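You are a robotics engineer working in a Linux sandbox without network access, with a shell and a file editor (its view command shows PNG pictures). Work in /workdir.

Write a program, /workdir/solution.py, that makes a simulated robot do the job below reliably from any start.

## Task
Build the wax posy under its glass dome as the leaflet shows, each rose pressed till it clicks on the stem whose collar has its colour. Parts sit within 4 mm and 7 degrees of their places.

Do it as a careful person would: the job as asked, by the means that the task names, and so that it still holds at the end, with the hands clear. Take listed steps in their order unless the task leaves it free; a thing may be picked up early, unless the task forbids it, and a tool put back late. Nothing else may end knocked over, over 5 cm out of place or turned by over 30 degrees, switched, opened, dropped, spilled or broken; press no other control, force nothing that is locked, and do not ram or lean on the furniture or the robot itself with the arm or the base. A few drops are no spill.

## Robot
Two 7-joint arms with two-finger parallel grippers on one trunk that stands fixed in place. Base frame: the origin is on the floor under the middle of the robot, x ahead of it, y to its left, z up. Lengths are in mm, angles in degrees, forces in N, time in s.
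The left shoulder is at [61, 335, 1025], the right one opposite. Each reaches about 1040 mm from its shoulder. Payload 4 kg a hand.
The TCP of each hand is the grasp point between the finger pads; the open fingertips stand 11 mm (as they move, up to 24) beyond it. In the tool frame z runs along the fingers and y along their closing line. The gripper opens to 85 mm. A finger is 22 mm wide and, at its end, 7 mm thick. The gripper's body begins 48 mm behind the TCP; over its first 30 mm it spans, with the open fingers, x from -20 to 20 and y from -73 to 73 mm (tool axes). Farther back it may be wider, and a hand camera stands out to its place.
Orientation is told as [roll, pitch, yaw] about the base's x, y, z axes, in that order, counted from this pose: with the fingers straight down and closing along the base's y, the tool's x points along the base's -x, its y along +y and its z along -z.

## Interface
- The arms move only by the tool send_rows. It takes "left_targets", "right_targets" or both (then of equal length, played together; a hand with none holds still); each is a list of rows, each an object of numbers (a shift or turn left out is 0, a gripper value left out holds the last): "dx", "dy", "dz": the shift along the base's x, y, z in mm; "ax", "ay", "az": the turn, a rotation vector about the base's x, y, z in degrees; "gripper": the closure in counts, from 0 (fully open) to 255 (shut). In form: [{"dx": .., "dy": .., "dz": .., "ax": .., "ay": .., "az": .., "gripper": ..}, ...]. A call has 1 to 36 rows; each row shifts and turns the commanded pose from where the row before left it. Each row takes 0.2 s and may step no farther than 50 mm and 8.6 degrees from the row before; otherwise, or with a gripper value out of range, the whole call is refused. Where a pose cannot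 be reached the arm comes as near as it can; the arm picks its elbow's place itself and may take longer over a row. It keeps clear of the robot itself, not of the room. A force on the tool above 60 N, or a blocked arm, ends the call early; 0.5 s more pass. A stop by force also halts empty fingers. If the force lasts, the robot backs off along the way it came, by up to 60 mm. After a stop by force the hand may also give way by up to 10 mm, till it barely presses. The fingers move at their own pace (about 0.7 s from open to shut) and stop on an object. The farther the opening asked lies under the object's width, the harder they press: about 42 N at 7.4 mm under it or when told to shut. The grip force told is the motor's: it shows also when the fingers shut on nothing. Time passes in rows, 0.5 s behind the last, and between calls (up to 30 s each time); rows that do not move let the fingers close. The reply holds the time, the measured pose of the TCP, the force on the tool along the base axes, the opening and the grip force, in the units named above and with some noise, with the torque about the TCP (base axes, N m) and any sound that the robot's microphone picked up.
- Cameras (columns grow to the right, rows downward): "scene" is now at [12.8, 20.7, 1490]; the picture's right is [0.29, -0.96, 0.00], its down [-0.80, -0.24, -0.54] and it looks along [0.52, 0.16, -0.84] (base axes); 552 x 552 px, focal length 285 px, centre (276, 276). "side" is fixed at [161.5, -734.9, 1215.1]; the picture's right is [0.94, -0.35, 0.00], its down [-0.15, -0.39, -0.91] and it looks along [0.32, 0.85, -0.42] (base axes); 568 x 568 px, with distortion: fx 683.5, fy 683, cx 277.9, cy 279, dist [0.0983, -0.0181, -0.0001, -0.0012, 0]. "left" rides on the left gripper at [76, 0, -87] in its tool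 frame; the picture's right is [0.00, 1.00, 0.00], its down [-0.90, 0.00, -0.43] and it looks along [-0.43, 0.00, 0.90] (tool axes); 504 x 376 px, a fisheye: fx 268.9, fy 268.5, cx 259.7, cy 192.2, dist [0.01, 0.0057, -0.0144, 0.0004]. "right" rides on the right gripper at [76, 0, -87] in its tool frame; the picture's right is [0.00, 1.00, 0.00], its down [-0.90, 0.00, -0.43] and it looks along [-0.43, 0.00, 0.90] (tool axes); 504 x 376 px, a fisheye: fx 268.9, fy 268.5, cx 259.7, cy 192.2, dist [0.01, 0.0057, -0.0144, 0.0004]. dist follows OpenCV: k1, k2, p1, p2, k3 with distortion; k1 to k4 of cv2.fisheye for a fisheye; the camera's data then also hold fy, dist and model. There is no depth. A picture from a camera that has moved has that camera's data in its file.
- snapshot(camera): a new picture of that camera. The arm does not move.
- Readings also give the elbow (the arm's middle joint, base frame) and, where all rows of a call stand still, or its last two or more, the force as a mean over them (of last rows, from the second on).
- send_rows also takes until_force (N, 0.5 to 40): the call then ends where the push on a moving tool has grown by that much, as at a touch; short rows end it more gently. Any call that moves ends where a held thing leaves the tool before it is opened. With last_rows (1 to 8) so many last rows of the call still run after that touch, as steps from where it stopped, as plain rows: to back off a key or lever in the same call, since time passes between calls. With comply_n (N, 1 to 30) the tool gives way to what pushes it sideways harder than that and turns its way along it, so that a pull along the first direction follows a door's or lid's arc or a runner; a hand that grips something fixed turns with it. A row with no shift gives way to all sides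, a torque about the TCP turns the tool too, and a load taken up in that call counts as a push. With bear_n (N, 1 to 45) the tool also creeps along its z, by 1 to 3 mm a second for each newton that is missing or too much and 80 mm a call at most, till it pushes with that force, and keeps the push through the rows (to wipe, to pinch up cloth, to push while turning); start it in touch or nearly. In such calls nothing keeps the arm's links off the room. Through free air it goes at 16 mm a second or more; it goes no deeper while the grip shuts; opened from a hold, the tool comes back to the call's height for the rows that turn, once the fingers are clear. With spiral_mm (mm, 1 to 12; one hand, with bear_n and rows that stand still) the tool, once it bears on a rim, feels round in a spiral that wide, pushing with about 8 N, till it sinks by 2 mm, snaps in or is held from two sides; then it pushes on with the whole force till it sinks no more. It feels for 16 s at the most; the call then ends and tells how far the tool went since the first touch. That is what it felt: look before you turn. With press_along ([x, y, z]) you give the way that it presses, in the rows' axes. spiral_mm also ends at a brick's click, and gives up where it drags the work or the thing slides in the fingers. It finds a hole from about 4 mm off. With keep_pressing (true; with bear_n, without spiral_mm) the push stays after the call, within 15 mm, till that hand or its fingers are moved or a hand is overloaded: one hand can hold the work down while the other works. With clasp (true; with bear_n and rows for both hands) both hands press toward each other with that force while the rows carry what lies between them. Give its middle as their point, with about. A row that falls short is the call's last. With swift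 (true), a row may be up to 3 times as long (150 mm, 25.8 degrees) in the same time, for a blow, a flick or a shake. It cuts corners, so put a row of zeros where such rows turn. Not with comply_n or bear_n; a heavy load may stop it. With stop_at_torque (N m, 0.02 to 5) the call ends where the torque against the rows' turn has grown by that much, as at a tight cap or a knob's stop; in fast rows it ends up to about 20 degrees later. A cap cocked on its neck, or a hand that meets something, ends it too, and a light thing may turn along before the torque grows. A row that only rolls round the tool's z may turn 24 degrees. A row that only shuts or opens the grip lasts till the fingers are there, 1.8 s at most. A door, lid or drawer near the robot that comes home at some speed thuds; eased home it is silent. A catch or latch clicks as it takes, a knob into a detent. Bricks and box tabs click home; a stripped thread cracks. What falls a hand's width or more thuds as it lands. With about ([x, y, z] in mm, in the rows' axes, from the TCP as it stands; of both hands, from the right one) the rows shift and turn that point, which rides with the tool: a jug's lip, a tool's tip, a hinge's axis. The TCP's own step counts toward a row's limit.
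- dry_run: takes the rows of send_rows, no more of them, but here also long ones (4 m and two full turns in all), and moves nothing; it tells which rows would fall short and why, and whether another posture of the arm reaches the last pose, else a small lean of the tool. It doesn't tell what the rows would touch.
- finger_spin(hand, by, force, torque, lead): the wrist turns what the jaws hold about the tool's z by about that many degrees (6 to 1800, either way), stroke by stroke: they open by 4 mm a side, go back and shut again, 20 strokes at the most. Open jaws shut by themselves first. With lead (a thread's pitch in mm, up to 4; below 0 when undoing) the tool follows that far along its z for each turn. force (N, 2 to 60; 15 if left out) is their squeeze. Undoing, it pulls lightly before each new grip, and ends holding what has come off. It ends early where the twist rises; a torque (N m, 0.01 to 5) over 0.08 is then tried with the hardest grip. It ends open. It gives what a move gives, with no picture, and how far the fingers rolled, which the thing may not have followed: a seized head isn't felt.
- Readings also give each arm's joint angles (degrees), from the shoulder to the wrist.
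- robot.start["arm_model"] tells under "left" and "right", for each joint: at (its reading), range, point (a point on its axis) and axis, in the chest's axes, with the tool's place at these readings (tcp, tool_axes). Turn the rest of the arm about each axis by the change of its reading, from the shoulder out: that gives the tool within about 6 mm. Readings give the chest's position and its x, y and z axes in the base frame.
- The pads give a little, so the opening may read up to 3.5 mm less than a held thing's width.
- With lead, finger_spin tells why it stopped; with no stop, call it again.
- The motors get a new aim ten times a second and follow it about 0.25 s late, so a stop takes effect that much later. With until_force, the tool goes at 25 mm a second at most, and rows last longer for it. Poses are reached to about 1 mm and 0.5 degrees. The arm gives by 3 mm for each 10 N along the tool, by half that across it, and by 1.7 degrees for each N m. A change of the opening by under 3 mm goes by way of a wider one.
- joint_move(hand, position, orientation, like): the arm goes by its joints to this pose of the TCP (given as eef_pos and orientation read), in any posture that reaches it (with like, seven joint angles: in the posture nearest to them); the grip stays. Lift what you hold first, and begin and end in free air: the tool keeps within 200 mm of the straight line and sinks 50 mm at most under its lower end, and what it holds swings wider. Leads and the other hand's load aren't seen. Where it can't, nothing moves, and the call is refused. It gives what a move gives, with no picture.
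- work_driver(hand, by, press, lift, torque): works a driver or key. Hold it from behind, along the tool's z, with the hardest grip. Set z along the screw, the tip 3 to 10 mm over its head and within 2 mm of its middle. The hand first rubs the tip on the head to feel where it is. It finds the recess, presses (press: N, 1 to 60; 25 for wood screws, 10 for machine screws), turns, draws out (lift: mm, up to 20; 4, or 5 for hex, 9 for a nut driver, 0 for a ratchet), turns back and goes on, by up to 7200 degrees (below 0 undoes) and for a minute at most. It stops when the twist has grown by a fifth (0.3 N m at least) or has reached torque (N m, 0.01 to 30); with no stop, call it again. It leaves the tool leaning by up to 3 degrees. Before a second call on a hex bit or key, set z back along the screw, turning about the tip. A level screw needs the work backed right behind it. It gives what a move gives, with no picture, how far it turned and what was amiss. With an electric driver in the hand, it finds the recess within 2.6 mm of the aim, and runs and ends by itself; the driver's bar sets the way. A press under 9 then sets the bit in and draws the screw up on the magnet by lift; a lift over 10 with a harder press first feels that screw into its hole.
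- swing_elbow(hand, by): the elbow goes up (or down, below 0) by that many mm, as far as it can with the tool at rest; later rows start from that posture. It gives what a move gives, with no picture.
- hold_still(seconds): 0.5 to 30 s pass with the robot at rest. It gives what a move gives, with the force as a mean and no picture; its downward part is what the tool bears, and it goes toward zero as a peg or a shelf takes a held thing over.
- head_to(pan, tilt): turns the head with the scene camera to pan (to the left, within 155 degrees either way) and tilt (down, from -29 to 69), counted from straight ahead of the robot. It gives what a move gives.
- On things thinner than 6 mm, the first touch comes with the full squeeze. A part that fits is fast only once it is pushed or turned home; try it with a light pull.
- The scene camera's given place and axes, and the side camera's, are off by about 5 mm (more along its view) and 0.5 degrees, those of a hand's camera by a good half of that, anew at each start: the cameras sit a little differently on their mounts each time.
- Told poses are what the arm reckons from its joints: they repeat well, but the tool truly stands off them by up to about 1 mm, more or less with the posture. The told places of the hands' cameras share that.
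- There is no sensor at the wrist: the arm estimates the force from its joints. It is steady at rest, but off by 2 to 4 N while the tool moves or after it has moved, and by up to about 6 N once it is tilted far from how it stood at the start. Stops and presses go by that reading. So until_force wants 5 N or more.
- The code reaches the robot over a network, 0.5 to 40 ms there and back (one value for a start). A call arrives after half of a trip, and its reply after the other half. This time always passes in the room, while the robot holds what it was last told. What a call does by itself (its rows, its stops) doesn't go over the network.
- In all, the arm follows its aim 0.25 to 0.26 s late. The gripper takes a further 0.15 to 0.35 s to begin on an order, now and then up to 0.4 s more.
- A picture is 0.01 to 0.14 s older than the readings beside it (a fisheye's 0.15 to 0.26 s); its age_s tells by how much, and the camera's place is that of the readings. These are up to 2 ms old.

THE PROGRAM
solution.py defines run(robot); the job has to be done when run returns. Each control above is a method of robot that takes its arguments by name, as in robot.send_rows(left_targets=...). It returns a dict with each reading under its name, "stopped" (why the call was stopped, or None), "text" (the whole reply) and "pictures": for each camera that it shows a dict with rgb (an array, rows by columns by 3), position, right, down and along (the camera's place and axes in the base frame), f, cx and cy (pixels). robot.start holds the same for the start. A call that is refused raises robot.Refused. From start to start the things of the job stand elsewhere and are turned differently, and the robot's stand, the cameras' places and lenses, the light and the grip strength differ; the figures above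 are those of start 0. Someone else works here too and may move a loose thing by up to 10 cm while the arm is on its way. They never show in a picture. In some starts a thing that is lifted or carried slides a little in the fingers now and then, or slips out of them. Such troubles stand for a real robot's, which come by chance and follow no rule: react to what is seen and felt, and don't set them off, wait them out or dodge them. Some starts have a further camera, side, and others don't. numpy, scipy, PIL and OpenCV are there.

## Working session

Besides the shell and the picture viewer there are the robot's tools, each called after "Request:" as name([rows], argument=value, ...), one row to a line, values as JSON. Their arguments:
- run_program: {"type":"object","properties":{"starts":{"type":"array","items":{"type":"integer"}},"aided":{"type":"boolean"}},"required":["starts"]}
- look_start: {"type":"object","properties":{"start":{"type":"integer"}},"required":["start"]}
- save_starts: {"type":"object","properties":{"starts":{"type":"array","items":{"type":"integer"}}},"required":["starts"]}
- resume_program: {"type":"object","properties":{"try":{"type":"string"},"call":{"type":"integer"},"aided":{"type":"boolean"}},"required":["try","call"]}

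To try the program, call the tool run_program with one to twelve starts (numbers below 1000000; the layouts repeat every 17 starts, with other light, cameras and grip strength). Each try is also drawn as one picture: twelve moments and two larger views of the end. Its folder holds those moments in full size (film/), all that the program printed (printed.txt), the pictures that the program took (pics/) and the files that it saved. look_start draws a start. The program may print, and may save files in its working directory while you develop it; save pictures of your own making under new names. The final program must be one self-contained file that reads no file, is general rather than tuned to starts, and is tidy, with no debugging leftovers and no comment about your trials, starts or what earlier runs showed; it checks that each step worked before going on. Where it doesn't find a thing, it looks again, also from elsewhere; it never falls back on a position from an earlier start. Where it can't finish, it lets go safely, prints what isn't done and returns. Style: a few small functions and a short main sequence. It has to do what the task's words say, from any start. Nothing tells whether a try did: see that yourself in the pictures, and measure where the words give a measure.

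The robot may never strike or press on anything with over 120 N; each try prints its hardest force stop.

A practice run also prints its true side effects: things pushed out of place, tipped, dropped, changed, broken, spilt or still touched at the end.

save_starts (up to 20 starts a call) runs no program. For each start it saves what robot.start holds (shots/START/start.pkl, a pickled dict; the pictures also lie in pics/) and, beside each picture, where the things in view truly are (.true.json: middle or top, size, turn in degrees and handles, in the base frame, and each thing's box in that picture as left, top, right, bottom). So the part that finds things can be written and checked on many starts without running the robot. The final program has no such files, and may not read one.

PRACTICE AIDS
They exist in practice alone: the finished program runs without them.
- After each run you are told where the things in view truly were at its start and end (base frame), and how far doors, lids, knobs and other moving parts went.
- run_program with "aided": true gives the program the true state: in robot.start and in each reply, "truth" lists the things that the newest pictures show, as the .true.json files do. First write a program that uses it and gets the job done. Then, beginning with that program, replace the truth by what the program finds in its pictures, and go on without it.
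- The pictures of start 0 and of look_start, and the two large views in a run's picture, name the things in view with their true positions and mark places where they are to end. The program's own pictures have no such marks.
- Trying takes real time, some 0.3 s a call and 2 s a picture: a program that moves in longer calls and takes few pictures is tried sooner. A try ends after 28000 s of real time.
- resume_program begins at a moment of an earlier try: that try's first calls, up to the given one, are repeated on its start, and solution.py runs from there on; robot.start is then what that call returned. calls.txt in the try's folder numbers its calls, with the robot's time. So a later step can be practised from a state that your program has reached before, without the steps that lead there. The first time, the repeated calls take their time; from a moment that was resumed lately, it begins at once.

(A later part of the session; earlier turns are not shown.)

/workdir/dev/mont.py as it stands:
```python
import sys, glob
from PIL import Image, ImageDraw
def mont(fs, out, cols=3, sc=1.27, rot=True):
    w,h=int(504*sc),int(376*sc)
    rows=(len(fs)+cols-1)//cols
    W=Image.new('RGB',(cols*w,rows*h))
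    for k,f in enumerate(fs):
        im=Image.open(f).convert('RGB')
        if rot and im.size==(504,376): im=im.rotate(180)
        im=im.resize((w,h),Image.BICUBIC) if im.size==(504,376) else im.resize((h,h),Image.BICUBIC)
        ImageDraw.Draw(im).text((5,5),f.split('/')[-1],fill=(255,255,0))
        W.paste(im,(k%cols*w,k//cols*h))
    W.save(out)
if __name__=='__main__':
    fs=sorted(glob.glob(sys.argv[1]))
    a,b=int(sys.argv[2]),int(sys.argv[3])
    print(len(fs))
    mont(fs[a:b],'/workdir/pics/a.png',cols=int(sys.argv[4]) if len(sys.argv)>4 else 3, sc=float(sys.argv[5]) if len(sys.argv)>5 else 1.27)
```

View /workdir/pics/a.png

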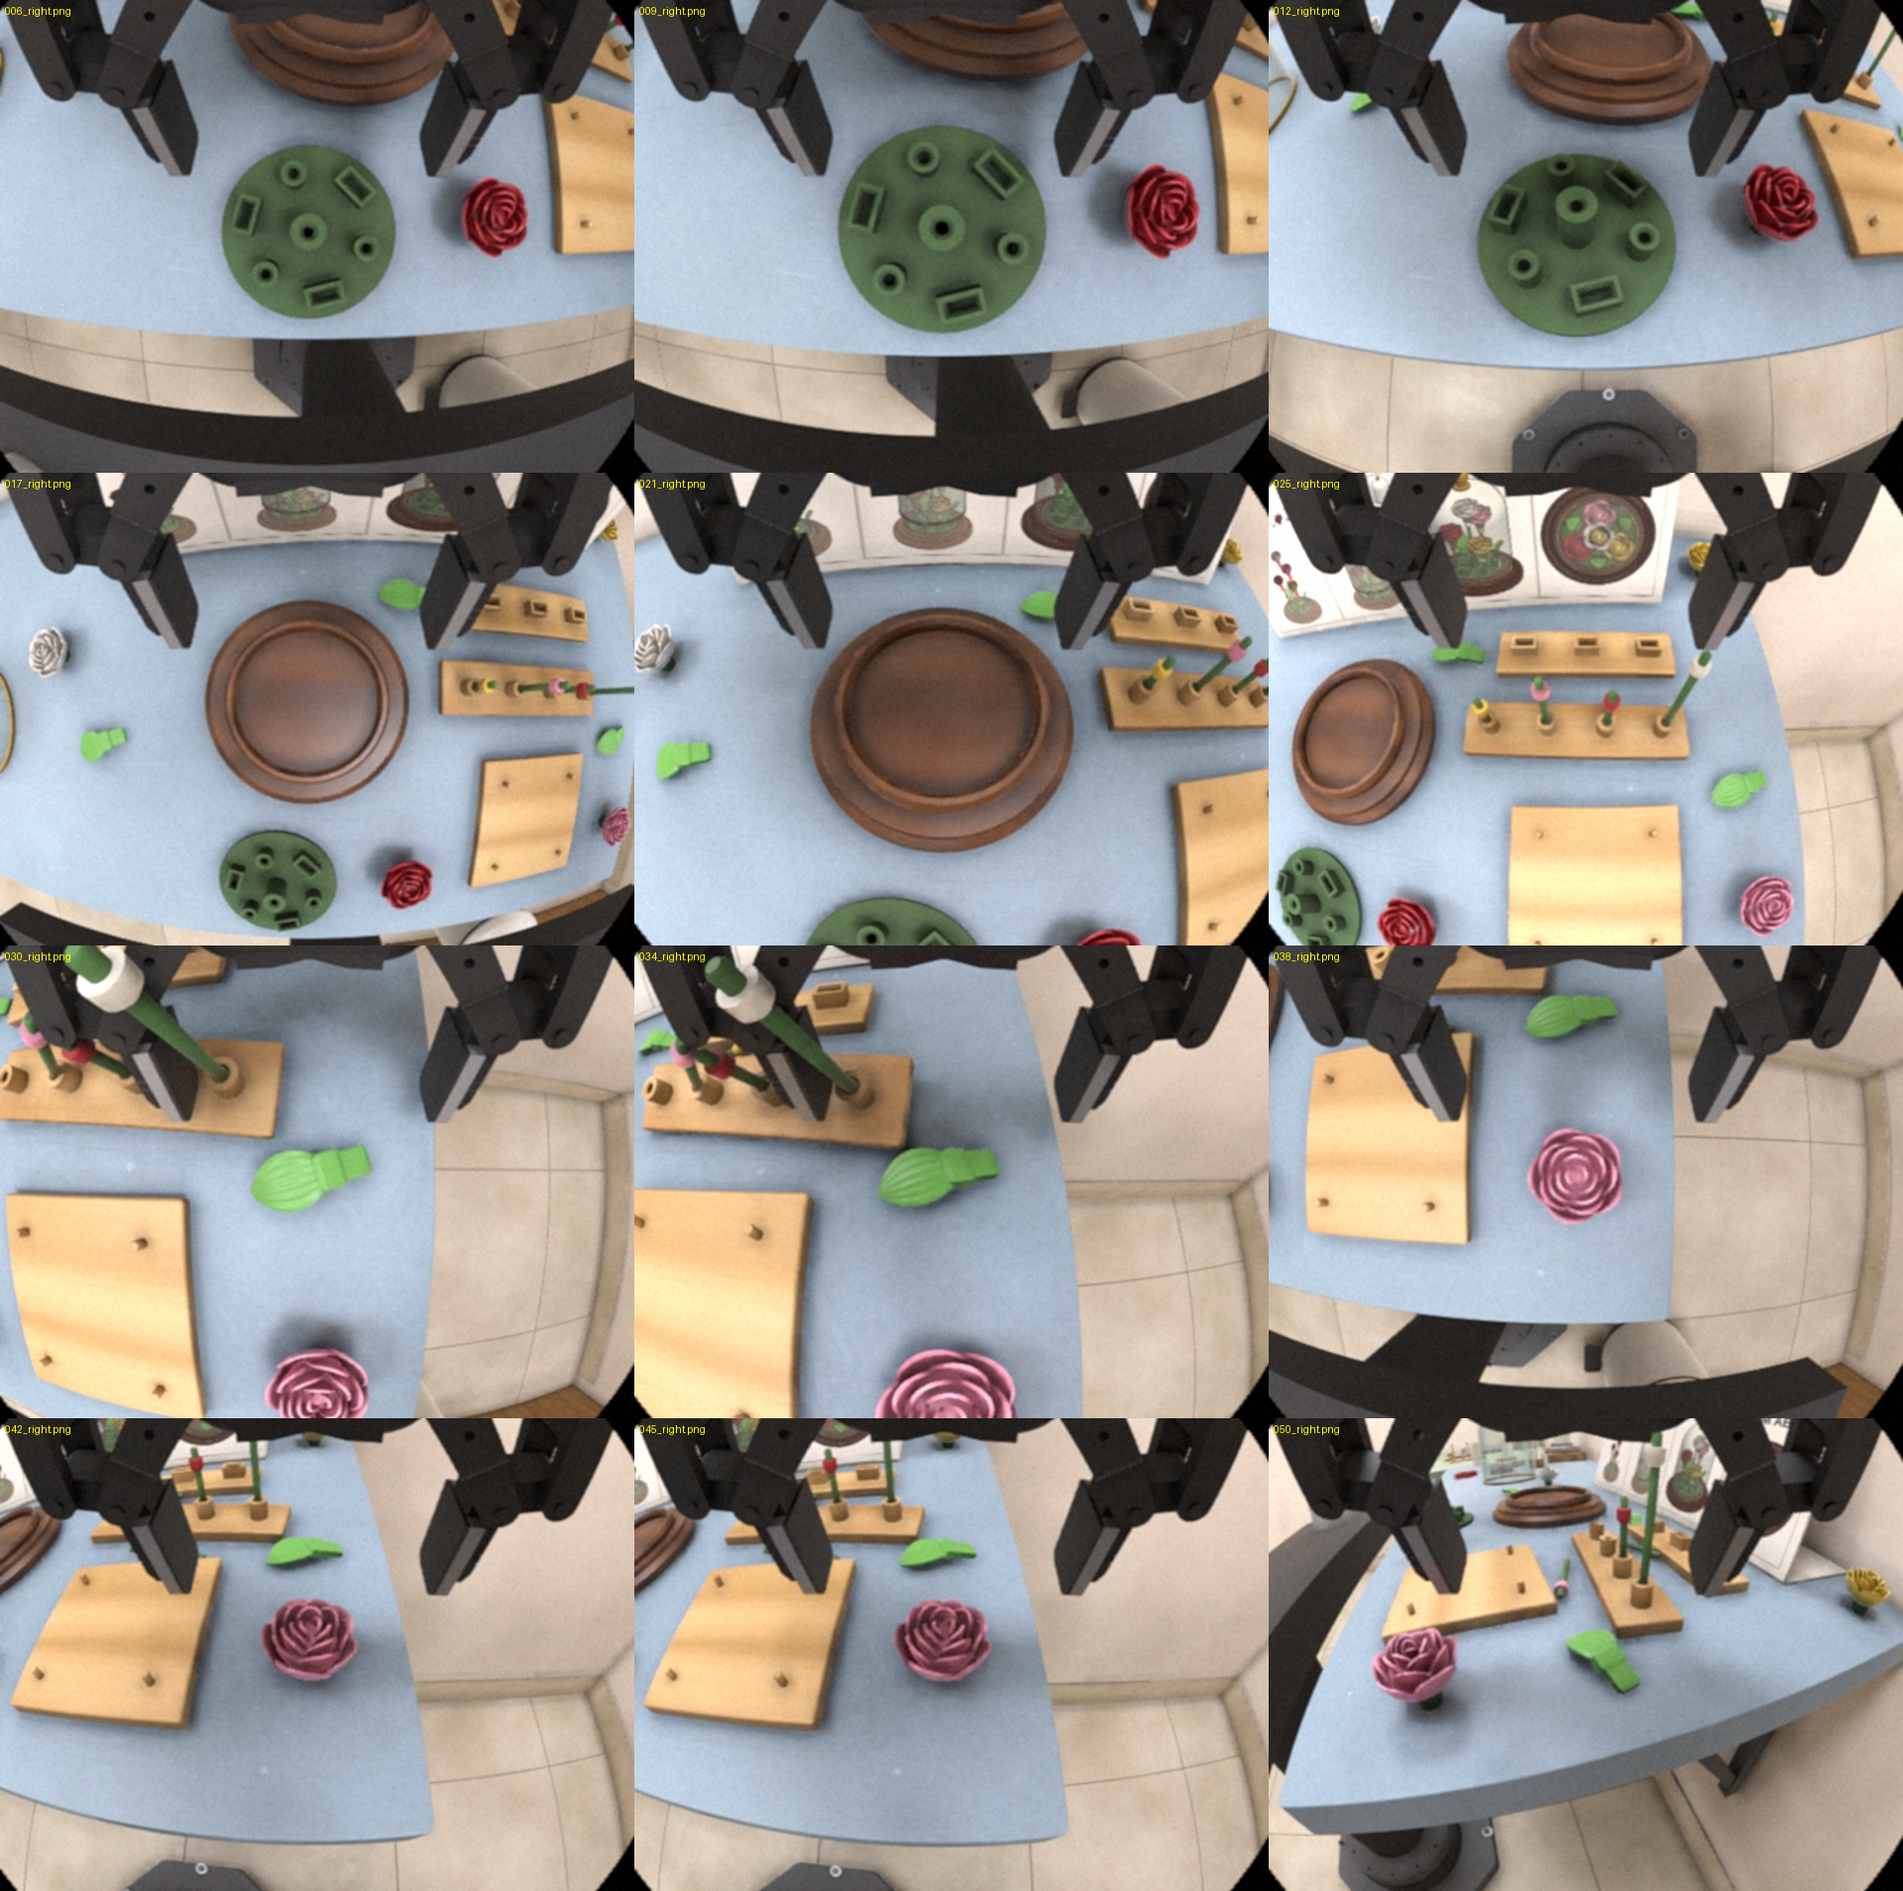

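```bash
cd /workdir; cat > dev/base.py <<'EOF'
import numpy as np, time, pickle
from scipy.spatial.transform import Rotation as Rot
R0 = np.diag([-1., 1., -1.])
def rv(w): return Rot.from_rotvec(w, degrees=True).as_matrix()
def rpy(o): return Rot.from_euler('xyz', o, degrees=True).as_matrix() @ R0
def orient(q): return rv([q[4], q[5], 0]) @ rv([0, 0, q[3]]) @ R0
def lean(yaw, pitch):
    "tilt vector for a pitch about the hand's own closing axis (negative: camera looks more level)"
    a = np.radians(yaw); return [yaw, -np.sin(a)*pitch, np.cos(a)*pitch]
def counts(mm): return float(np.clip(255*(1-mm/85), 0, 255))
LOG = []
class Arm:
    def __init__(s, robot, side):
        s.robot, s.side = robot, side
        s.take(robot.start); s.q = np.zeros(6); s.sync()
    def take(s, r):
        s.r = r
        s.p = np.array(r[s.side+'_eef_pos'], float); s.R = rpy(r[s.side+'_orientation'])
        s.F = np.array(r[s.side+'_ft_force']); s.w = r[s.side+'_opening']
        return r
    def sync(s):
        z = -s.R[:,2]; ax = np.cross([0,0,1.], z); n = np.linalg.norm(ax)
        t = ax/n*np.degrees(np.arctan2(n, z[2])) if n > 1e-9 else np.zeros(3)
        M = rv(t).T @ s.R @ R0; yaw = np.degrees(np.arctan2(M[1,0], M[0,0]))
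        yaw = s.q[3] + (yaw - s.q[3] + 180) % 360 - 180
        s.q = np.r_[s.p, yaw, t[:2]]
    def rows(s, q0, q1, step=40, turn=8):
        d = q1-q0
        n = int(max(1, np.ceil(np.linalg.norm(d[:3])/step), np.ceil(np.linalg.norm(d[3:])/turn)))
        out = []
        for i in range(n):
            a, b = q0+d*i/n, q0+d*(i+1)/n
            w = Rot.from_matrix(orient(b)@orient(a).T).as_rotvec(degrees=True)
            out.append(dict(zip(('dx','dy','dz','ax','ay','az'), map(float, np.r_[d[:3]/n, w]))))
        return out
    def send(s, rows, **k):
        return s.take(s.robot.send_rows(**{s.side+'_targets': rows}, **k))
    def go(s, p, o=None, step=40, still=1, quiet=False, **k):
        q = np.r_[p, s.q[3:] if o is None else o].astype(float)
        rows = s.rows(s.q, q, step) + [{}]*still
        for i in range(0, len(rows), 36):
            r = s.send(rows[i:i+36], **k)
            if r['stopped']: break
        s.q = q
        err = s.p-q[:3]; ang = Rot.from_matrix(s.R@orient(q).T).as_rotvec(degrees=True)
        if not quiet or r['stopped']:
            print(s.side, 'go', np.round(q,1), 'err', err.round(1), ang.round(1), r['stopped'], 't', r['clock'], 'F', s.F, 'j', np.round(r[s.side+'_joint angles']).astype(int), s.extra(r))
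        if r['stopped'] or np.linalg.norm(err) > 4: s.sync()
        return r
    def extra(s, r):
        known = ('stopped','text','clock','chest position','chest axes','head pan, tilt','truth','pictures')
        return {k:v for k,v in r.items() if k not in known and not k.startswith(('left_','right_'))}
    def by(s, d, **k): return s.go(s.q[:3]+np.array(d,float), **k)
    def grip(s, c):
        r = s.send([{'gripper': c}]); print(s.side, 'grip', c, s.w, r[s.side+'_finger_force'], 't', r['clock'], s.F, s.extra(r)); return r
    def look(s, tag='', cam=None):
        cam = cam or s.side
        r = s.robot.snapshot(camera=cam); p = r['pictures'][cam]
        LOG.append(dict(tag=tag, cam=cam, pic=p, read={k:v for k,v in s.r.items() if k not in ('pictures','text','truth')}, truth=r.get('truth')))
        return p
def dump(): pickle.dump(LOG, open('log.pkl','wb'))
EOF
cat dev/base.py > solution.py; cat >> solution.py <<'EOF'
def run(robot):
    t0=time.time()
    L, R = Arm(robot,'left'), Arm(robot,'right')
    L.go([350, 450, 1100],[30,0,0])
    R.go([380,-40,900],[0,0,0])
    for yaw in (0,60,120,180,240):
        R.go([380,-40,900],[yaw,0,0],still=2); R.look('cal')
    for p,o in [([380,-40,900],lean(180,25)),([380,-40,900],lean(180,-20)),([380,-40,980],lean(180,0)),([380,40,900],lean(180,0)),([380,-40,900],lean(90,25)),([380,0,900],lean(90,-25)),([330,-40,900],lean(90,0))]:
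        R.go(p,o,still=2); R.look('cal')
    R.go([380,170,850],lean(90,0))
    for c in (0,60,120,180,215,255):
        R.grip(c); R.send([{}]); R.look('fing')
    R.grip(0)
    R.go([380,100,1000],lean(90,0))
    R.go([400,-150,1050],lean(90,-64.5))
    L.go([400,150,1000],lean(0,0))
    R.send([{}]); R.look('hand')
    L.go([400,150,1000],lean(90,0)); R.send([{}]); R.look('hand')
    L.go([400,0,1000],lean(90,0)); R.send([{}]); R.look('hand')
    L.grip(170); R.send([{}]); R.look('hand')
    L.grip(255); R.send([{}]); R.look('hand')
    L.go([400,0,1000],lean(180,0)); R.send([{}]); R.look('hand')
    dump(); print('wall',time.time()-t0)
EOF
```

```text
(no output)
```

Request:
run_program(starts=[1])

```text
start 1: the program ran to its end; ended at 63 s after 66 calls; force stops 0; side effects: none; picture: runs/004_start1/film.png
truly, at the start (base frame, mm): green stem holder middle [309.0, 73.0, 756.0], turned 164.0 degrees; short stem middle [460.0, -67.0, 771.0], turned -91.0 degrees; medium stem middle [459.0, -147.0, 777.0], turned -91.0 degrees; long stem middle [460.0, -107.0, 784.0], turned -91.0 degrees; tall stem middle [458.0, -187.0, 798.0], turned -91.0 degrees; wax leaf middle [414.0, -246.0, 743.0], turned 17.0 degrees; wax leaf middle [417.0, 215.0, 743.0], turned 20.0 degrees; wax leaf middle [528.0, -27.0, 743.0], turned -8.0 degrees; glass dome middle [431.0, 387.0, 831.0], turned -145.0 degrees; yellow wax rose middle [632.0, -255.0, 757.0], turned -63.0 degrees; red wax rose middle [317.0, -23.0, 757.0], turned 163.0 degrees; pink wax rose middle [330.0, -249.0, 757.0], turned -52.0 degrees; white wax rose middle [490.0, 259.0, 757.0], turned -36.0 degrees; stem rest middle [459.0, -127.0, 752.0], turned -91.0 degrees; rose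 rest middle [350.0, -140.0, 749.0], turned -90.0 degrees; leaflet middle [632.0, 9.0, 888.0], turned -87.0 degrees
truly, at the end (base frame, mm): green stem holder middle [309.0, 73.0, 756.0], turned 164.0 degrees; short stem middle [460.0, -67.0, 771.0], turned -91.0 degrees; medium stem middle [459.0, -147.0, 777.0], turned -91.0 degrees; long stem middle [460.0, -107.0, 784.0], turned -91.0 degrees; tall stem middle [458.0, -187.0, 798.0], turned -91.0 degrees; wax leaf middle [414.0, -246.0, 743.0], turned 17.0 degrees; wax leaf middle [417.0, 215.0, 743.0], turned 20.0 degrees; wax leaf middle [528.0, -27.0, 743.0], turned -8.0 degrees; glass dome middle [431.0, 387.0, 831.0], turned -145.0 degrees; yellow wax rose middle [632.0, -255.0, 757.0], turned -63.0 degrees; red wax rose middle [317.0, -23.0, 757.0], turned 163.0 degrees; pink wax rose middle [330.0, -249.0, 757.0], turned -52.0 degrees; white wax rose middle [490.0, 259.0, 757.0], turned -36.0 degrees; walnut base middle [450.0, 50.0, 753.0], turned -90.0 degrees; leaflet middle [632.0, 9.0, 888.0], turned -87.0 degrees; stem rest middle [459.0, -127.0, 752.0], turned -91.0 degrees
-0.6 -1.2  1.5] j [ 32  65 -66  68  57  80  46] {"right joints allow a turn about the tool's z of": [280.0, -130.0]}
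right grip 0 85.2 0.1 t 29.8 [-1.5 -1.1  1.5] {"right joints allow a turn about the tool's z of": [280.0, -130.0]}
right grip 60 65.1 0.0 t 31.9 [-1.5 -0.7  1.4] {"right joints allow a turn about the tool's z of": [280.0, -130.0]}
right grip 120 45.3 0.0 t 33.7 [-1.2 -0.5  0.4] {"right joints allow a turn about the tool's z of": [280.0, -130.0]}
right grip 180 25.1 0.0 t 35.6 [-0.8 -0.3  0.2] {"right joints allow a turn about the tool's z of": [280.0, -130.0]}
right grip 215 13.3 0.1 t 37.5 [-0.9 -0.7  0.4] {"right joints allow a turn about the tool's z of": [280.0, -130.0]}
right grip 255 0.0 23.0 t 39.2 [-1.3 -1.2  0.3] {"right joints allow a turn about the tool's z of": [280.0, -130.0]}
right grip 0 85.2 0.1 t 41.5 [-1.4 -1.1  0.3] {"right joints allow a turn about the tool's z of": [280.0, -130.0]}
right go [ 380.  100. 1000.   90.   -0.    0.] err [-3.5 -0.6  0.4] [-2.000e-01 -1.000e-01 -1.334e+02] None t 43.2 F [-2.2 -1.   0.2] j [ 23  52 -75  68  49  93  50] {"right joints allow a turn about the tool's z of": [260.0, -130.0]}
right go [ 400.  -150.  1050.    90.    64.5   -0. ] err [-3.5 -1.   1. ] [ -0.3 120.  -57.3] None t 45.7 F [ 0.3 -0.8  1.4] j [ -57   87 -119  117   45   55   76] {"right joints allow a turn about the tool's z of": [350.0, -130.0]}
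left go [ 400.  150. 1000.    0.   -0.    0.] err [ 0.2 -0.1  0.2] [0.2 0.2 0.2] None t 48.4 F [-0.5  0.9 -1.8] j [  3  16 -32  99  10  68 142] {"left joints allow a turn about the tool's z of": [90.0, -330.0]}
left go [ 400.  150. 1000.   90.   -0.    0.] err [1.  0.1 0.1] [0.2 0.  0.1] None t 52.2 F [-0.8 -0.3  0. ] j [ 14  14 -17 100   5  67  57] {"left joints allow a turn about the tool's z of": [180.0, -240.0]}
left go [ 400.    0. 1000.   90.   -0.    0.] err [0.5 0.  0.2] [ 0.2 -0.   0. ] None t 54.5 F [-0.3  1.3 -1. ] j [ 32  26 -19  83   9  73  38] {"left joints allow a turn about the tool's z of": [180.0, -270.0]}
left grip 170 28.5 0.0 t 56.8 [-0.6  1.4 -1.6] {"left joints allow a turn about the tool's z of": [180.0, -270.0]}
left grip 255 0.0 22.9 t 58.7 [-0.2  1.3 -1.3] {"left joints allow a turn about the tool's z of": [180.0, -270.0]}
left go [ 400.    0. 1000.  180.   -0.   -0.] err [ 0.8 -0.1  0.2] [-0.1  0.   0. ] None t 62.6 F [-0.3  0.1 -0.3] j [ 44  25   0  83   0  72 -44] {"left joints allow a turn about the tool's z of": [270.0, -180.0]}
wall 48.605546712875366
```

```bash
cd /workdir; head -18 runs/004_start1/printed.txt | cut -c1-230; ls runs/004_start1; python3 dev/mont.py 'runs/004_start1/pics/*right.png' 1 25 4 0.95
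```

```text
left go [ 350.  450. 1100.   30.    0.    0.] err [0.  0.2 0.5] [-0.1 -0.2 -0.1] None t 2.3 F [ 0.3 -0.3 -1.1] j [-32   0  -9  96   0  83 173] {"left joints allow a turn about the tool's z of": [0.0, -340.0]}
right go [380. -40. 900.   0.   0.   0.] err [-0.3  0.4  0.2] [-0.   0.1  0.1] None t 4.2 F [-0.8 -0.3  2.3] j [ 11  35 -48 101  30  58 110] {"right joints allow a turn about the tool's z of": [360.0, -100.0]}
right go [380. -40. 900.   0.   0.   0.] err [-0.2  0.3  0.5] [0.1 0.  0.1] None t 5.3 F [-1.5 -0.5  3.1] j [ 11  35 -48 101  30  58 110] {"right joints allow a turn about the tool's z of": [360.0, -100.0]}
right go [380. -40. 900.  60.   0.   0.] err [-0.5  0.3  0.3] [ 0.1 -0.1 -0.1] None t 7.9 F [0.2 0.4 1.4] j [  3  42 -63 101  41  64 160] {"right joints allow a turn about the tool's z of": [360.0, -40.0]}
right go [380. -40. 900. 120.   0.   0.] err [-0.8 -0.4 -0.3] [  0.1  -0.1 -14.1] None t 10.1 F [-2.1  0.4  2.1] j [   6   86 -119  101   80  118  175] {'right hand out of reach, approached as far as the arm can': 'row 7 (row 7: j
right go [380. -40. 900. 180.   0.   0.] err [-1.9 -0.4  0. ] [  0.2  -0.1 -73.6] None t 10.9 F [-0.2  0.1  1.3] j [   6   86 -119  101   80  118  175] {'right hand out of reach, approached as far as the arm can': 'row 1 (row 1: j
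right go [380. -40. 900. 240.   0.   0.] err [-2.9  0.1  0. ] [   0.3   -0.  -133.5] None t 11.7 F [-2.2 -0.2  0.1] j [   7   86 -119  101   80  117  175] {'right hand out of reach, approached as far as the arm can': 'row 1 (row 1
right go [380. -40. 900. 180.  -0. -25.] err [-2.7  0.1 -0.1] [  56.3   -0.  -120.9] None t 14.4 F [-0.5 -1.4  0.2] j [  8  64 -96 118  84  97 101] {"right joints allow a turn about the tool's z of": [280.0, -70.0]}
right go [380. -40. 900. 180.   0.  20.] err [-3.2 -0.4 -0.2] [ -45.4   -0.2 -125.2] None t 16.6 F [ 0.1 -2.   0.3] j [  -1   77 -100   85   57  101  136] {"right joints allow a turn about the tool's z of": [360.0, -40.0]}
right go [380. -40. 980. 180.  -0.  -0.] err [-2.8 -0.5  0.2] [  -0.    -0.3 -133.2] None t 18.1 F [-2.1 -1.6  0.7] j [  -1   60 -101   93   59   98  129] {"right joints allow a turn about the tool's z of": [360.0, -50.0]}
right go [380.  40. 900. 180.  -0.  -0.] err [-3.2 -0.3 -0.4] [-1.000e-01 -3.000e-01 -1.332e+02] None t 19.7 F [-1.9 -1.5  0.6] j [ 11  67 -91  89  67  92 126] {"right joints allow a turn about the tool's z of": [360.0, -50.0]}
right go [380. -40. 900.  90. -25.   0.] err [-3.  -0.9 -0.1] [  -0.2  -56.3 -121. ] None t 23.0 F [-2.6 -1.2  1.4] j [ 21  57 -66  83  52  99  45] {"right joints allow a turn about the tool's z of": [320.0, -140.0]}
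right go [380.   0. 900.  90.  25.  -0.] err [-3.3 -0.6 -0.6] [  -0.4   56.4 -120.8] None t 25.4 F [ 0.7 -1.5  2.6] j [-16  58 -87 113  62  51  43] {"right joints allow a turn about the tool's z of": [320.0, -140.0]}
right go [330. -40. 900.  90.  -0.   0.] err [-2.9 -0.8  0.2] [-1.000e-01 -2.000e-01 -1.333e+02] None t 27.1 F [-1.8 -0.6  0.9] j [  1  50 -81 108  52  72  38] {"right joints allow a turn about the tool's z of": [310.0, -160.0]}
right go [380. 170. 850.  90.  -0.   0.] err [-3.5 -0.4 -0.8] [  -0.5   -0.2 -133.3] None t 29.1 F [-0.6 -1.2  1.5] j [ 32  65 -66  68  57  80  46] {"right joints allow a turn about the tool's z of": [280.0, -130.0]}
right grip 0 85.2 0.1 t 29.8 [-1.5 -1.1  1.5] {"right joints allow a turn about the tool's z of": [280.0, -130.0]}
right grip 60 65.1 0.0 t 31.9 [-1.5 -0.7  1.4] {"right joints allow a turn about the tool's z of": [280.0, -130.0]}
right grip 120 45.3 0.0 t 33.7 [-1.2 -0.5  0.4] {"right joints allow a turn about the tool's z of": [280.0, -130.0]}
calls.txt
film
film.png
log.pkl
pics
printed.txt
solution.py
25
```

View /workdir/pics/a.png

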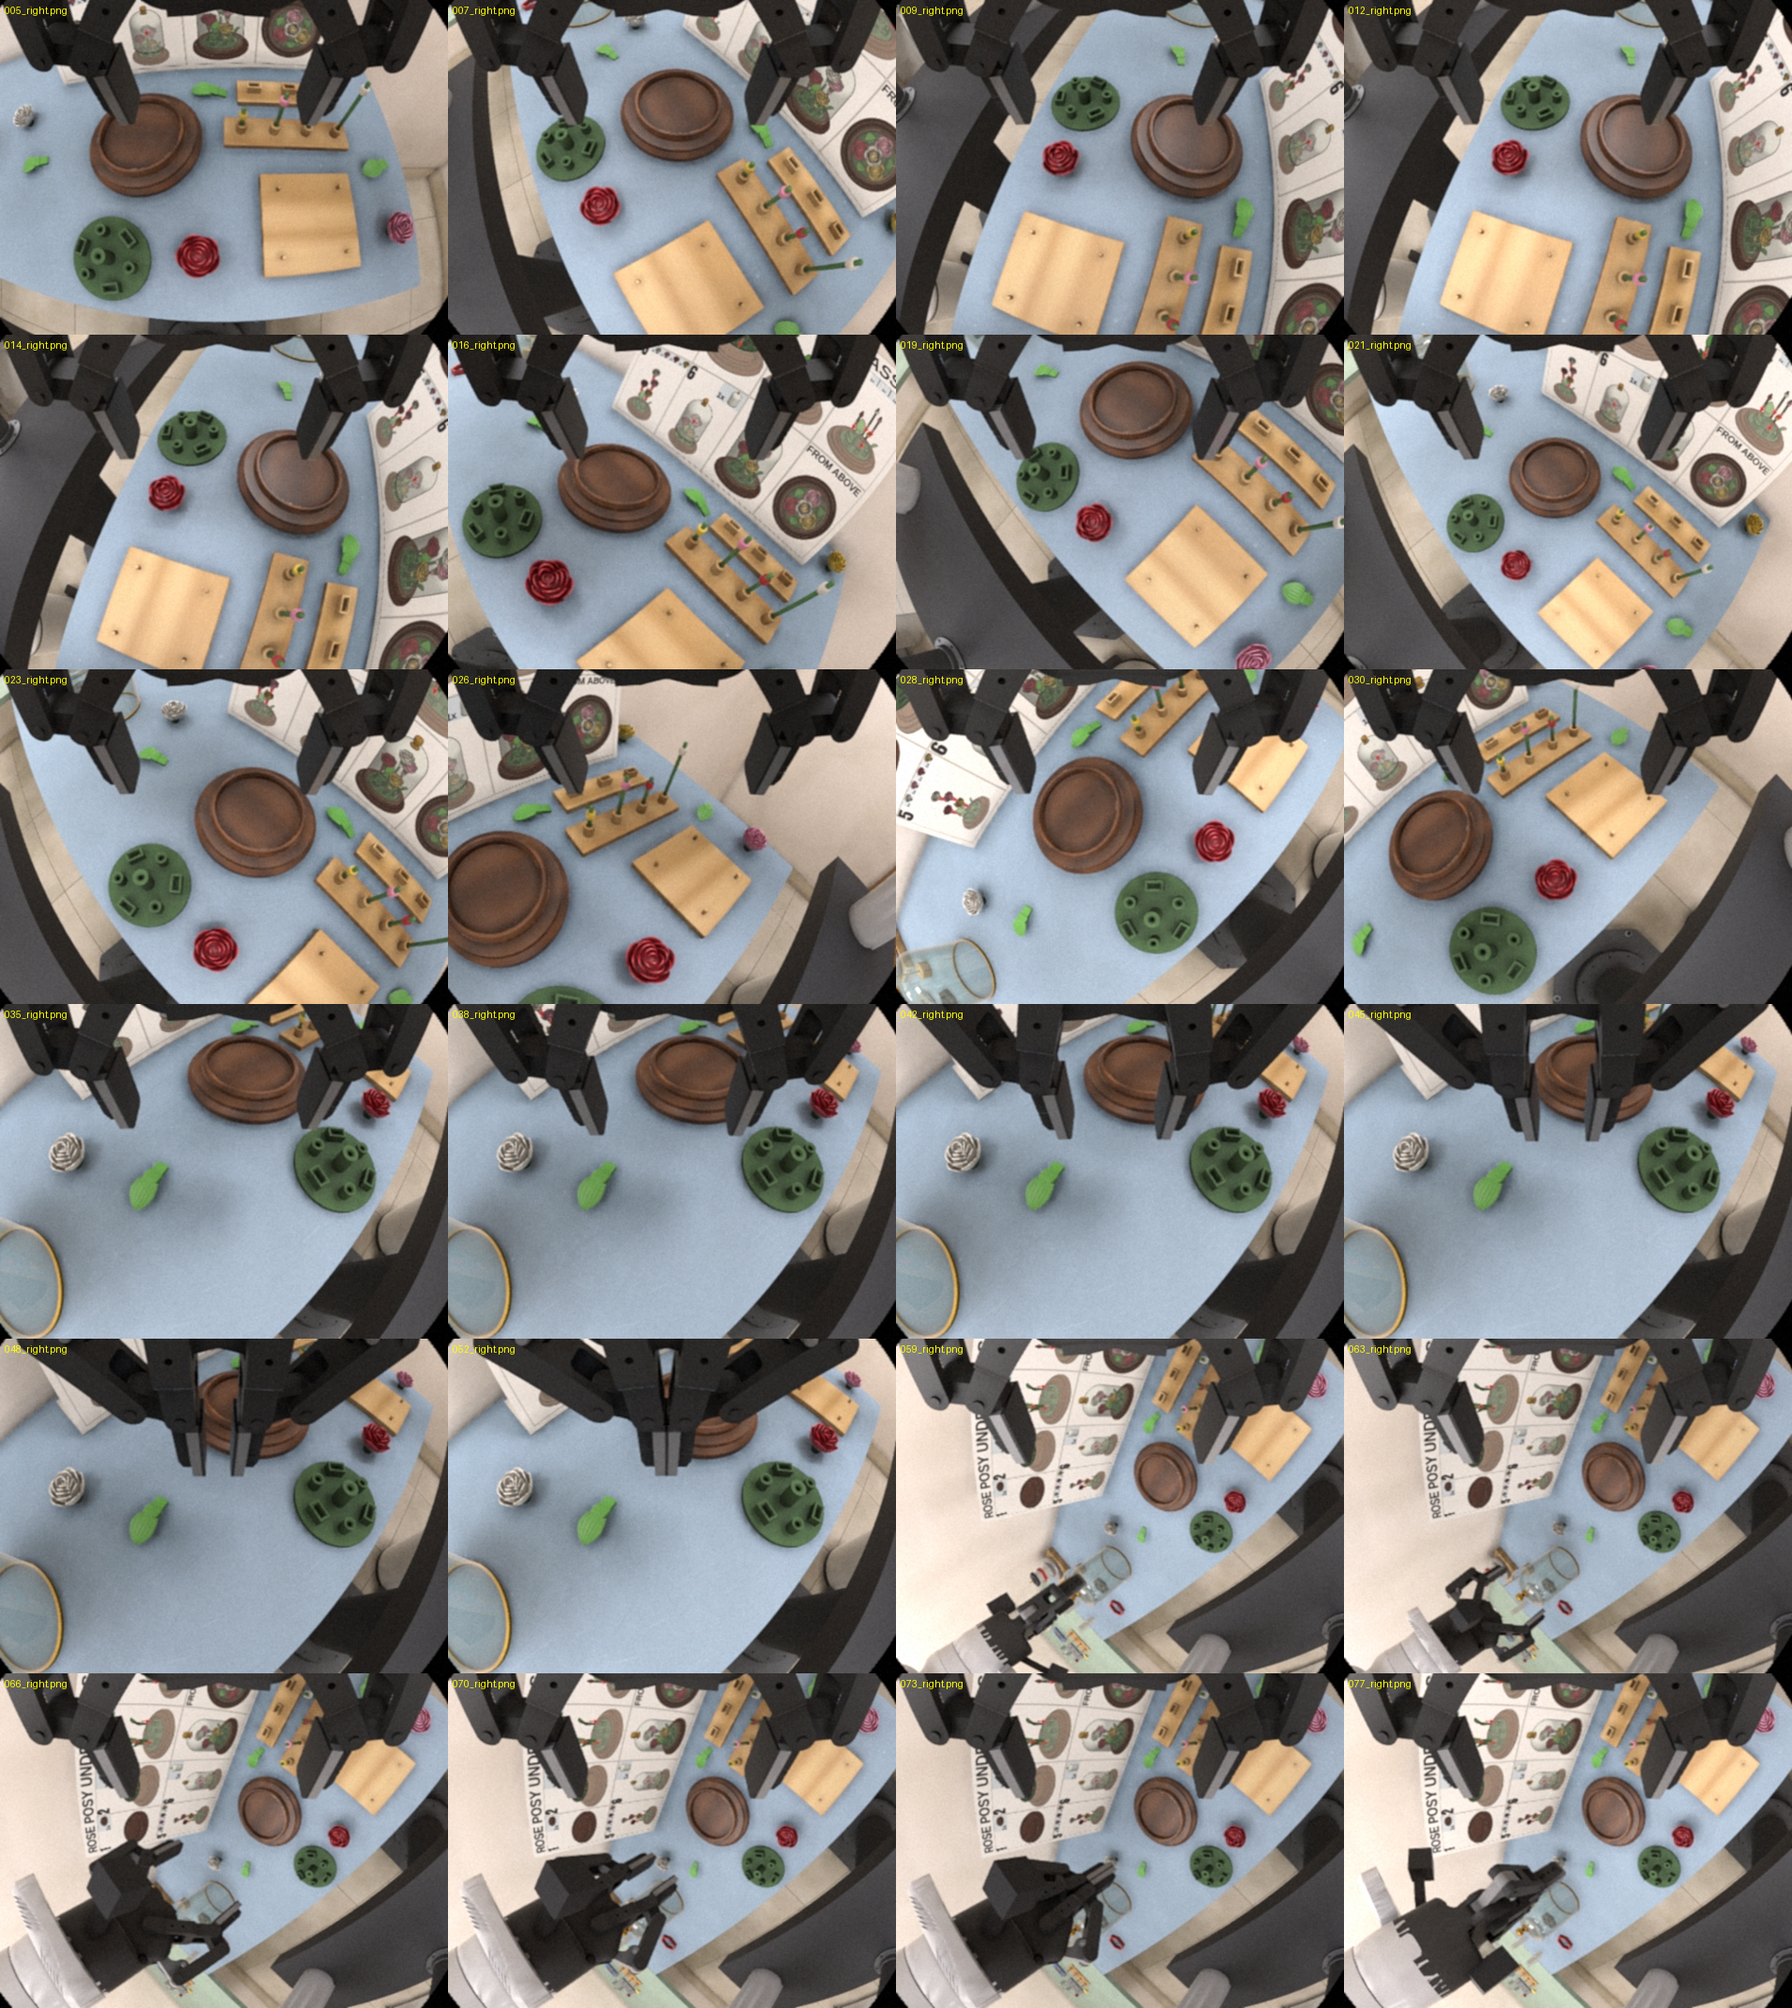

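```bash
cd /workdir; cat > dev/geo.py <<'EOF'
import numpy as np, cv2, pickle
from scipy.spatial.transform import Rotation as Rot
from scipy.optimize import least_squares
def rv(w): return Rot.from_rotvec(w, degrees=True).as_matrix()
class Cam:
    def __init__(s, pic, corr=np.zeros(6)):
        s.pic=pic; s.rgb=pic['rgb']
        A=np.c_[pic['right'],pic['down'],pic['along']]; u,_,vt=np.linalg.svd(A); A=u@vt
        s.A0=A; s.p0=np.array(pic['position'],float)
        s.f=np.array([pic['f'],pic.get('fy',pic['f'])]); s.c=np.array([pic['cx'],pic['cy']]); s.k=np.array(pic.get('dist',[0]*4)); s.fish=pic.get('model')=='fisheye'
        s.set(corr)
    def set(s,corr):
        s.A=s.A0@rv(corr[3:6]); s.p=s.p0+s.A0@corr[:3]
    def proj(s,P):
        X=(np.asarray(P,float)-s.p)@s.A
        if not s.fish: return X[...,:2]/X[...,2:]*s.f+s.c
        r=np.hypot(X[...,0],X[...,1])+1e-12; t=np.arctan2(r,X[...,2]); t2=t*t
        td=t*(1+t2*(s.k[0]+t2*(s.k[1]+t2*(s.k[2]+t2*s.k[3]))))
        return X[...,:2]*(td/r)[...,None]*s.f+s.c
    def ray(s,uv):
        x=(np.asarray(uv,float)-s.c)/s.f
        if not s.fish:
            d=np.concatenate([x,np.ones_like(x[...,:1])],-1); d/=np.linalg.norm(d,axis=-1,keepdims=True); return d@s.A.T
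        td=np.linalg.norm(x,axis=-1)+1e-12; t=td.copy()
        for _ in range(6):
            t2=t*t; t=td/(1+t2*(s.k[0]+t2*(s.k[1]+t2*(s.k[2]+t2*s.k[3]))))
        d=np.concatenate([x*(np.sin(t)/td)[...,None],np.cos(t)[...,None]],-1)
        return d@s.A.T
    def onz(s,uv,z):
        d=s.ray(uv); return s.p+d*((z-s.p[2])/d[...,2])[...,None]
def tri(cams,uvs):
    M=np.zeros((3,3)); b=np.zeros(3)
    for c,uv in zip(cams,uvs):
        d=c.ray(uv); Q=np.eye(3)-np.outer(d,d); M+=Q; b+=Q@c.p
    return np.linalg.solve(M,b)
def ortho(cam,centre,half,res,z=None,ax=None):
    n=int(2*half/res); g=(np.arange(n)-(n-1)/2)*res
    u,v=ax if ax is not None else (np.array([0,-1.,0]),np.array([-1.,0,0]))
    P=np.array(centre,float)+g[None,:,None]*u+g[:,None,None]*v
    uv=cam.proj(P).astype(np.float32)
    return cv2.remap(cam.rgb,uv[...,0],uv[...,1],cv2.INTER_CUBIC)
def ba(pics, verbose=True, intr=False):
    cams=[Cam(p) for p in pics]
    sift=cv2.SIFT_create(contrastThreshold=0.02)
    F=[]
    for c in cams:
        g=cv2.cvtColor(c.rgb,cv2.COLOR_RGB2GRAY)
        g=cv2.resize(g,None,fx=2,fy=2,interpolation=cv2.INTER_CUBIC)
        k,d=sift.detectAndCompute(g,None); F.append(((np.array([x.pt for x in k])-0.25+0.5)/2-0.5,d))
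    M=[]
    bf=cv2.BFMatcher()
    for i in range(len(cams)):
        for j in range(i):
            if np.linalg.norm(cams[i].p-cams[j].p)<20: continue
            for m,n in bf.knnMatch(F[i][1],F[j][1],k=2):
                if m.distance<0.7*n.distance:
                    a,b=F[i][0][m.queryIdx],F[j][0][m.trainIdx]
                    if np.linalg.norm(a-b)>4: M.append((i,j,*a,*b))
    M=np.array(M); I=M[:,0].astype(int); J=M[:,1].astype(int)
    def res(x):
        for c in cams:
            c.set(x[:6])
            if intr: c.f=np.array([c.pic['f'],c.pic['fy']])*(1+x[6]/1000); c.c=np.array([c.pic['cx'],c.pic['cy']])+x[7:9]
        da=np.zeros((len(M),3)); db=da.copy(); P=np.array([c.p for c in cams])
        for k,c in enumerate(cams):
            da[I==k]=c.ray(M[I==k,2:4]); db[J==k]=c.ray(M[J==k,4:6])
        b=P[I]-P[J]; b/=np.linalg.norm(b,axis=1,keepdims=True)
        na=np.cross(b,da); nb=np.cross(b,db)
        return 269*np.sum(na*db,1)/np.sqrt((na**2).sum(1)+(nb**2).sum(1))
    x=np.zeros(9 if intr else 6)
    for fs in (3,1,0.4): 
        s=least_squares(res,x,loss='cauchy',f_scale=fs); x=s.x
    r=res(x); ok=abs(r)<1.5
    if verbose:
        C=np.linalg.inv(s.jac.T@s.jac)*r[ok].var()
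        print('matches',len(M),'inl',ok.sum(),'rms',r[ok].std().round(3),'mad',np.median(abs(r)).round(3),'x',x.round(2),'sd',np.sqrt(np.diag(C)).round(2))
    return x
EOF
cat > dev/t1.py <<'EOF'
import sys; sys.path.insert(0,'dev')
from geo import *
L=pickle.load(open('runs/004_start1/log.pkl','rb'))
pics=[l['pic'] for l in L if l['tag']=='cal']+[L[12]['pic'],L[18]['pic']]
ba(pics); ba(pics,intr=True); ba(pics[:7]); ba(pics[7:]); ba(pics[::2]); ba(pics[1::2])
from base import rpy
for l in L[:14]:
    c=Cam(l['pic']); R=rpy(l['read']['right_orientation']); p=np.array(l['read']['right_eef_pos'])
    print((R.T@(c.p-p)).round(2),(R.T@c.A).round(4).ravel())
EOF
python3 dev/t1.py
```

```text
matches 5553 inl 3199 rms 0.468 mad 0.698 x [ 0.81 -0.18  0.79  0.1   0.07 -0.08] sd [0.08 0.12 0.12 0.02 0.02 0.02]
matches 5553 inl 3201 rms 0.469 mad 0.701 x [ 0.9  -0.24 -1.32  0.02  0.24 -0.09  6.11  0.84  0.25] sd [0.07 0.24 0.44 0.08 0.06 0.02 1.24 0.31 0.48]
matches 1587 inl 1058 rms 0.465 mad 0.453 x [ 1.21 -2.1  -2.85  0.17  0.    0.11] sd [0.1  1.34 4.34 0.04 0.03 0.05]
matches 927 inl 423 rms 0.481 mad 2.99 x [ 0.28  0.54  0.4   0.16  0.2  -0.08] sd [0.1  0.35 0.25 0.05 0.02 0.04]
matches 1132 inl 626 rms 0.505 mad 0.881 x [ 0.95 -0.28  1.34  0.23  0.07 -0.  ] sd [0.09 0.3  0.44 0.04 0.02 0.06]
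matches 1536 inl 949 rms 0.417 mad 0.464 x [ 0.58 -0.13  1.31  0.07  0.1  -0.1 ] sd [0.2  0.21 0.21 0.03 0.03 0.03]
[ 75.7   -0.32 -85.4 ] [-2.000e-04 -9.026e-01 -4.305e-01  1.000e+00  5.000e-04 -1.600e-03
  1.600e-03 -4.305e-01  9.026e-01]
[ 76.43  -0.7  -85.33] [-5.000e-04 -9.029e-01 -4.298e-01  1.000e+00 -2.000e-04 -7.000e-04
  5.000e-04 -4.298e-01  9.029e-01]
[ 76.44  -0.37 -85.53] [ 9.000e-04 -9.035e-01 -4.285e-01  1.000e+00  1.300e-03 -5.000e-04
  9.000e-04 -4.285e-01  9.035e-01]
[ 76.61  -0.27 -85.3 ] [ 1.100e-03 -9.034e-01 -4.289e-01  1.000e+00  1.200e-03  1.000e-04
  4.000e-04 -4.289e-01  9.034e-01]
[ 7.626e+01 -3.000e-02 -8.540e+01] [-4.000e-04 -9.033e-01 -4.291e-01  1.000e+00 -5.000e-04  1.000e-04
 -3.000e-04 -4.291e-01  9.033e-01]
[ 76.9    0.19 -85.56] [ 1.500e-03 -9.029e-01 -4.299e-01  1.000e+00  1.700e-03 -2.000e-04
  9.000e-04 -4.299e-01  9.029e-01]
[ 75.85  -0.31 -85.56] [ 4.000e-04 -9.031e-01 -4.295e-01  1.000e+00  1.200e-03 -1.600e-03
  1.900e-03 -4.295e-01  9.031e-01]
[ 7.619e+01  4.000e-02 -8.537e+01] [ 2.000e-04 -9.031e-01 -4.294e-01  1.000e+00  1.100e-03 -1.700e-03
  2.000e-03 -4.294e-01  9.031e-01]
[ 7.620e+01  4.000e-02 -8.554e+01] [ 6.000e-04 -9.028e-01 -4.301e-01  1.000e+00  1.100e-03 -9.000e-04
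  1.300e-03 -4.301e-01  9.028e-01]
[ 76.97   0.34 -85.46] [ 9.000e-04 -9.022e-01 -4.314e-01  1.000e+00  1.000e-03 -0.000e+00
  5.000e-04 -4.314e-01  9.022e-01]
[ 7.599e+01 -7.000e-02 -8.557e+01] [ 1.300e-03 -9.024e-01 -4.309e-01  1.000e+00  1.800e-03 -9.000e-04
  1.600e-03 -4.309e-01  9.024e-01]
[ 76.31   0.35 -85.43] [ 2.000e-04 -9.019e-01 -4.320e-01  1.000e+00  5.000e-04 -5.000e-04
  7.000e-04 -4.320e-01  9.019e-01]
[ 75.96  -0.17 -85.8 ] [ 1.400e-03 -9.022e-01 -4.313e-01  1.000e+00  1.500e-03  1.000e-04
  6.000e-04 -4.313e-01  9.022e-01]
[ 75.96  -0.17 -85.8 ] [ 1.500e-03 -9.022e-01 -4.313e-01  1.000e+00  1.600e-03  1.000e-04
  6.000e-04 -4.313e-01  9.022e-01]
```

```bash
cd /workdir; cat > dev/t2.py <<'EOF'
import sys; sys.path.insert(0,'dev')
from geo import *
from base import rpy
from PIL import Image
for i in range(17):
    s=pickle.load(open(f'shots/{i}/start.pkl','rb'))
    o=''
    for h in ('left','right'):
        c=Cam(s['pictures'][h]); R=rpy(s[h+'_orientation']); p=np.array(s[h+'_eef_pos'])
        o+=f"{h} {(R.T@(c.p-p)).round(1)} {Rot.from_matrix(R.T@c.A).as_euler('zyx',degrees=True).round(2)} w={s[h+'_opening']} {c.f} {c.c} | "
    print(o)
W=np.zeros((376,504*2,3))
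for k,h in enumerate(('left','right')):
    A=np.array([pickle.load(open(f'shots/{i}/start.pkl','rb'))['pictures'][h]['rgb'] for i in range(17)]).astype(float)
    W[:,k*504:k*504+504]=A.mean(0)
Image.fromarray(W.astype(np.uint8)).resize((2016,752),Image.BICUBIC).save('pics/a.png')
EOF
python3 dev/t2.py
```

```text
left [ 76.8   0.3 -87. ] [ 8.994e+01 -2.557e+01 -3.000e-02] w=85.3 [268.9 268.5] [259.7 192.2] | right [ 76.1  -0.2 -85.5] [ 8.996e+01 -2.552e+01 -6.000e-02] w=85.3 [268.9 268.5] [259.7 192.2] | 
left [ 76.6   0.4 -86.8] [ 8.996e+01 -2.553e+01  5.000e-02] w=85.2 [268.9 268.5] [259.7 192.2] | right [ 76.1  -0.1 -85.5] [ 9.002e+01 -2.550e+01  6.000e-02] w=85.2 [268.9 268.5] [259.7 192.2] | 
left [ 76.3  -0.4 -86.9] [ 8.985e+01 -2.550e+01 -5.000e-02] w=85.3 [268.9 268.5] [259.7 192.2] | right [ 76.1   0.3 -85.4] [ 8.986e+01 -2.551e+01 -5.000e-02] w=85.3 [268.9 268.5] [259.7 192.2] | 
left [ 76.8   0.2 -87.1] [ 8.991e+01 -2.543e+01 -6.000e-02] w=85.1 [268.9 268.5] [259.7 192.2] | right [ 76.2   0.  -85.5] [ 8.997e+01 -2.539e+01 -5.000e-02] w=85.1 [268.9 268.5] [259.7 192.2] | 
left [ 76.1   0.4 -87. ] [ 90.01 -25.48  -0.1 ] w=85.2 [268.9 268.5] [259.7 192.2] | right [ 76.5  -0.4 -85.3] [ 89.92 -25.49  -0.16] w=85.2 [268.9 268.5] [259.7 192.2] | 
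left [ 76.9   0.1 -87. ] [ 9.002e+01 -2.560e+01 -2.000e-02] w=85.1 [268.9 268.5] [259.7 192.2] | right [ 76.3  -0.2 -85.6] [ 9.003e+01 -2.562e+01 -2.000e-02] w=85.1 [268.9 268.5] [259.7 192.2] | 
left [ 76.6  -0.3 -86.9] [ 9.007e+01 -2.547e+01  1.000e-02] w=85.1 [268.9 268.5] [259.7 192.2] | right [ 76.1  -0.  -85.9] [ 9.006e+01 -2.556e+01  2.000e-02] w=85.1 [268.9 268.5] [259.7 192.2] | 
left [ 76.4  -0.7 -87.1] [ 90.04 -25.55  -0.1 ] w=85.2 [268.9 268.5] [259.7 192.2] | right [ 76.2   0.3 -85.3] [ 9.001e+01 -2.551e+01 -9.000e-02] w=85.2 [268.9 268.5] [259.7 192.2] | 
left [ 76.2  -0.7 -87.1] [ 8.991e+01 -2.546e+01 -2.000e-02] w=85.1 [268.9 268.5] [259.7 192.2] | right [ 76.5   0.4 -85.8] [ 8.998e+01 -2.549e+01  8.000e-02] w=85.1 [268.9 268.5] [259.7 192.2] | 
left [ 76.7   0.7 -87. ] [ 9.005e+01 -2.548e+01 -1.000e-02] w=85.2 [268.9 268.5] [259.7 192.2] | right [ 76.2  -0.4 -85.3] [ 89.97 -25.43  -0.11] w=85.2 [268.9 268.5] [259.7 192.2] | 
left [ 76.6  -0.4 -86.9] [ 9.008e+01 -2.548e+01 -6.000e-02] w=85.1 [268.9 268.5] [259.7 192.2] | right [ 76.3  -0.1 -85.6] [ 90.   -25.48  -0.12] w=85.1 [268.9 268.5] [259.7 192.2] | 
left [ 76.9  -0.1 -87. ] [ 9.009e+01 -2.547e+01  5.000e-02] w=85.2 [268.9 268.5] [259.7 192.2] | right [ 76.    0.  -85.2] [ 9.004e+01 -2.550e+01  6.000e-02] w=85.2 [268.9 268.5] [259.7 192.2] | 
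left [ 75.9   0.3 -87. ] [ 9.001e+01 -2.549e+01 -1.000e-02] w=85.1 [268.9 268.5] [259.7 192.2] | right [ 76.5   0.  -85.7] [ 9.003e+01 -2.546e+01  3.000e-02] w=85.1 [268.9 268.5] [259.7 192.2] | 
left [ 76.4  -0.3 -87. ] [ 9.003e+01 -2.561e+01  6.000e-02] w=85.2 [268.9 268.5] [259.7 192.2] | right [ 76.3   0.5 -85.5] [ 8.998e+01 -2.561e+01  8.000e-02] w=85.2 [268.9 268.5] [259.7 192.2] | 
left [ 76.5  -0.3 -87.2] [ 8.997e+01 -2.537e+01 -4.000e-02] w=85.2 [268.9 268.5] [259.7 192.2] | right [ 76.3   0.  -85.6] [ 89.91 -25.34  -0.1 ] w=85.2 [268.9 268.5] [259.7 192.2] | 
left [ 76.1   0.2 -87. ] [ 89.9  -25.5   -0.09] w=85.1 [268.9 268.5] [259.7 192.2] | right [ 76.1  -0.2 -85.5] [ 89.92 -25.51  -0.1 ] w=85.1 [268.9 268.5] [259.7 192.2] | 
left [ 76.    0.2 -87.1] [ 9.001e+01 -2.547e+01  1.000e-02] w=85.1 [268.9 268.5] [259.7 192.2] | right [ 76.2   0.  -85.7] [ 8.998e+01 -2.539e+01  3.000e-02] w=85.1 [268.9 268.5] [259.7 192.2] | 
```

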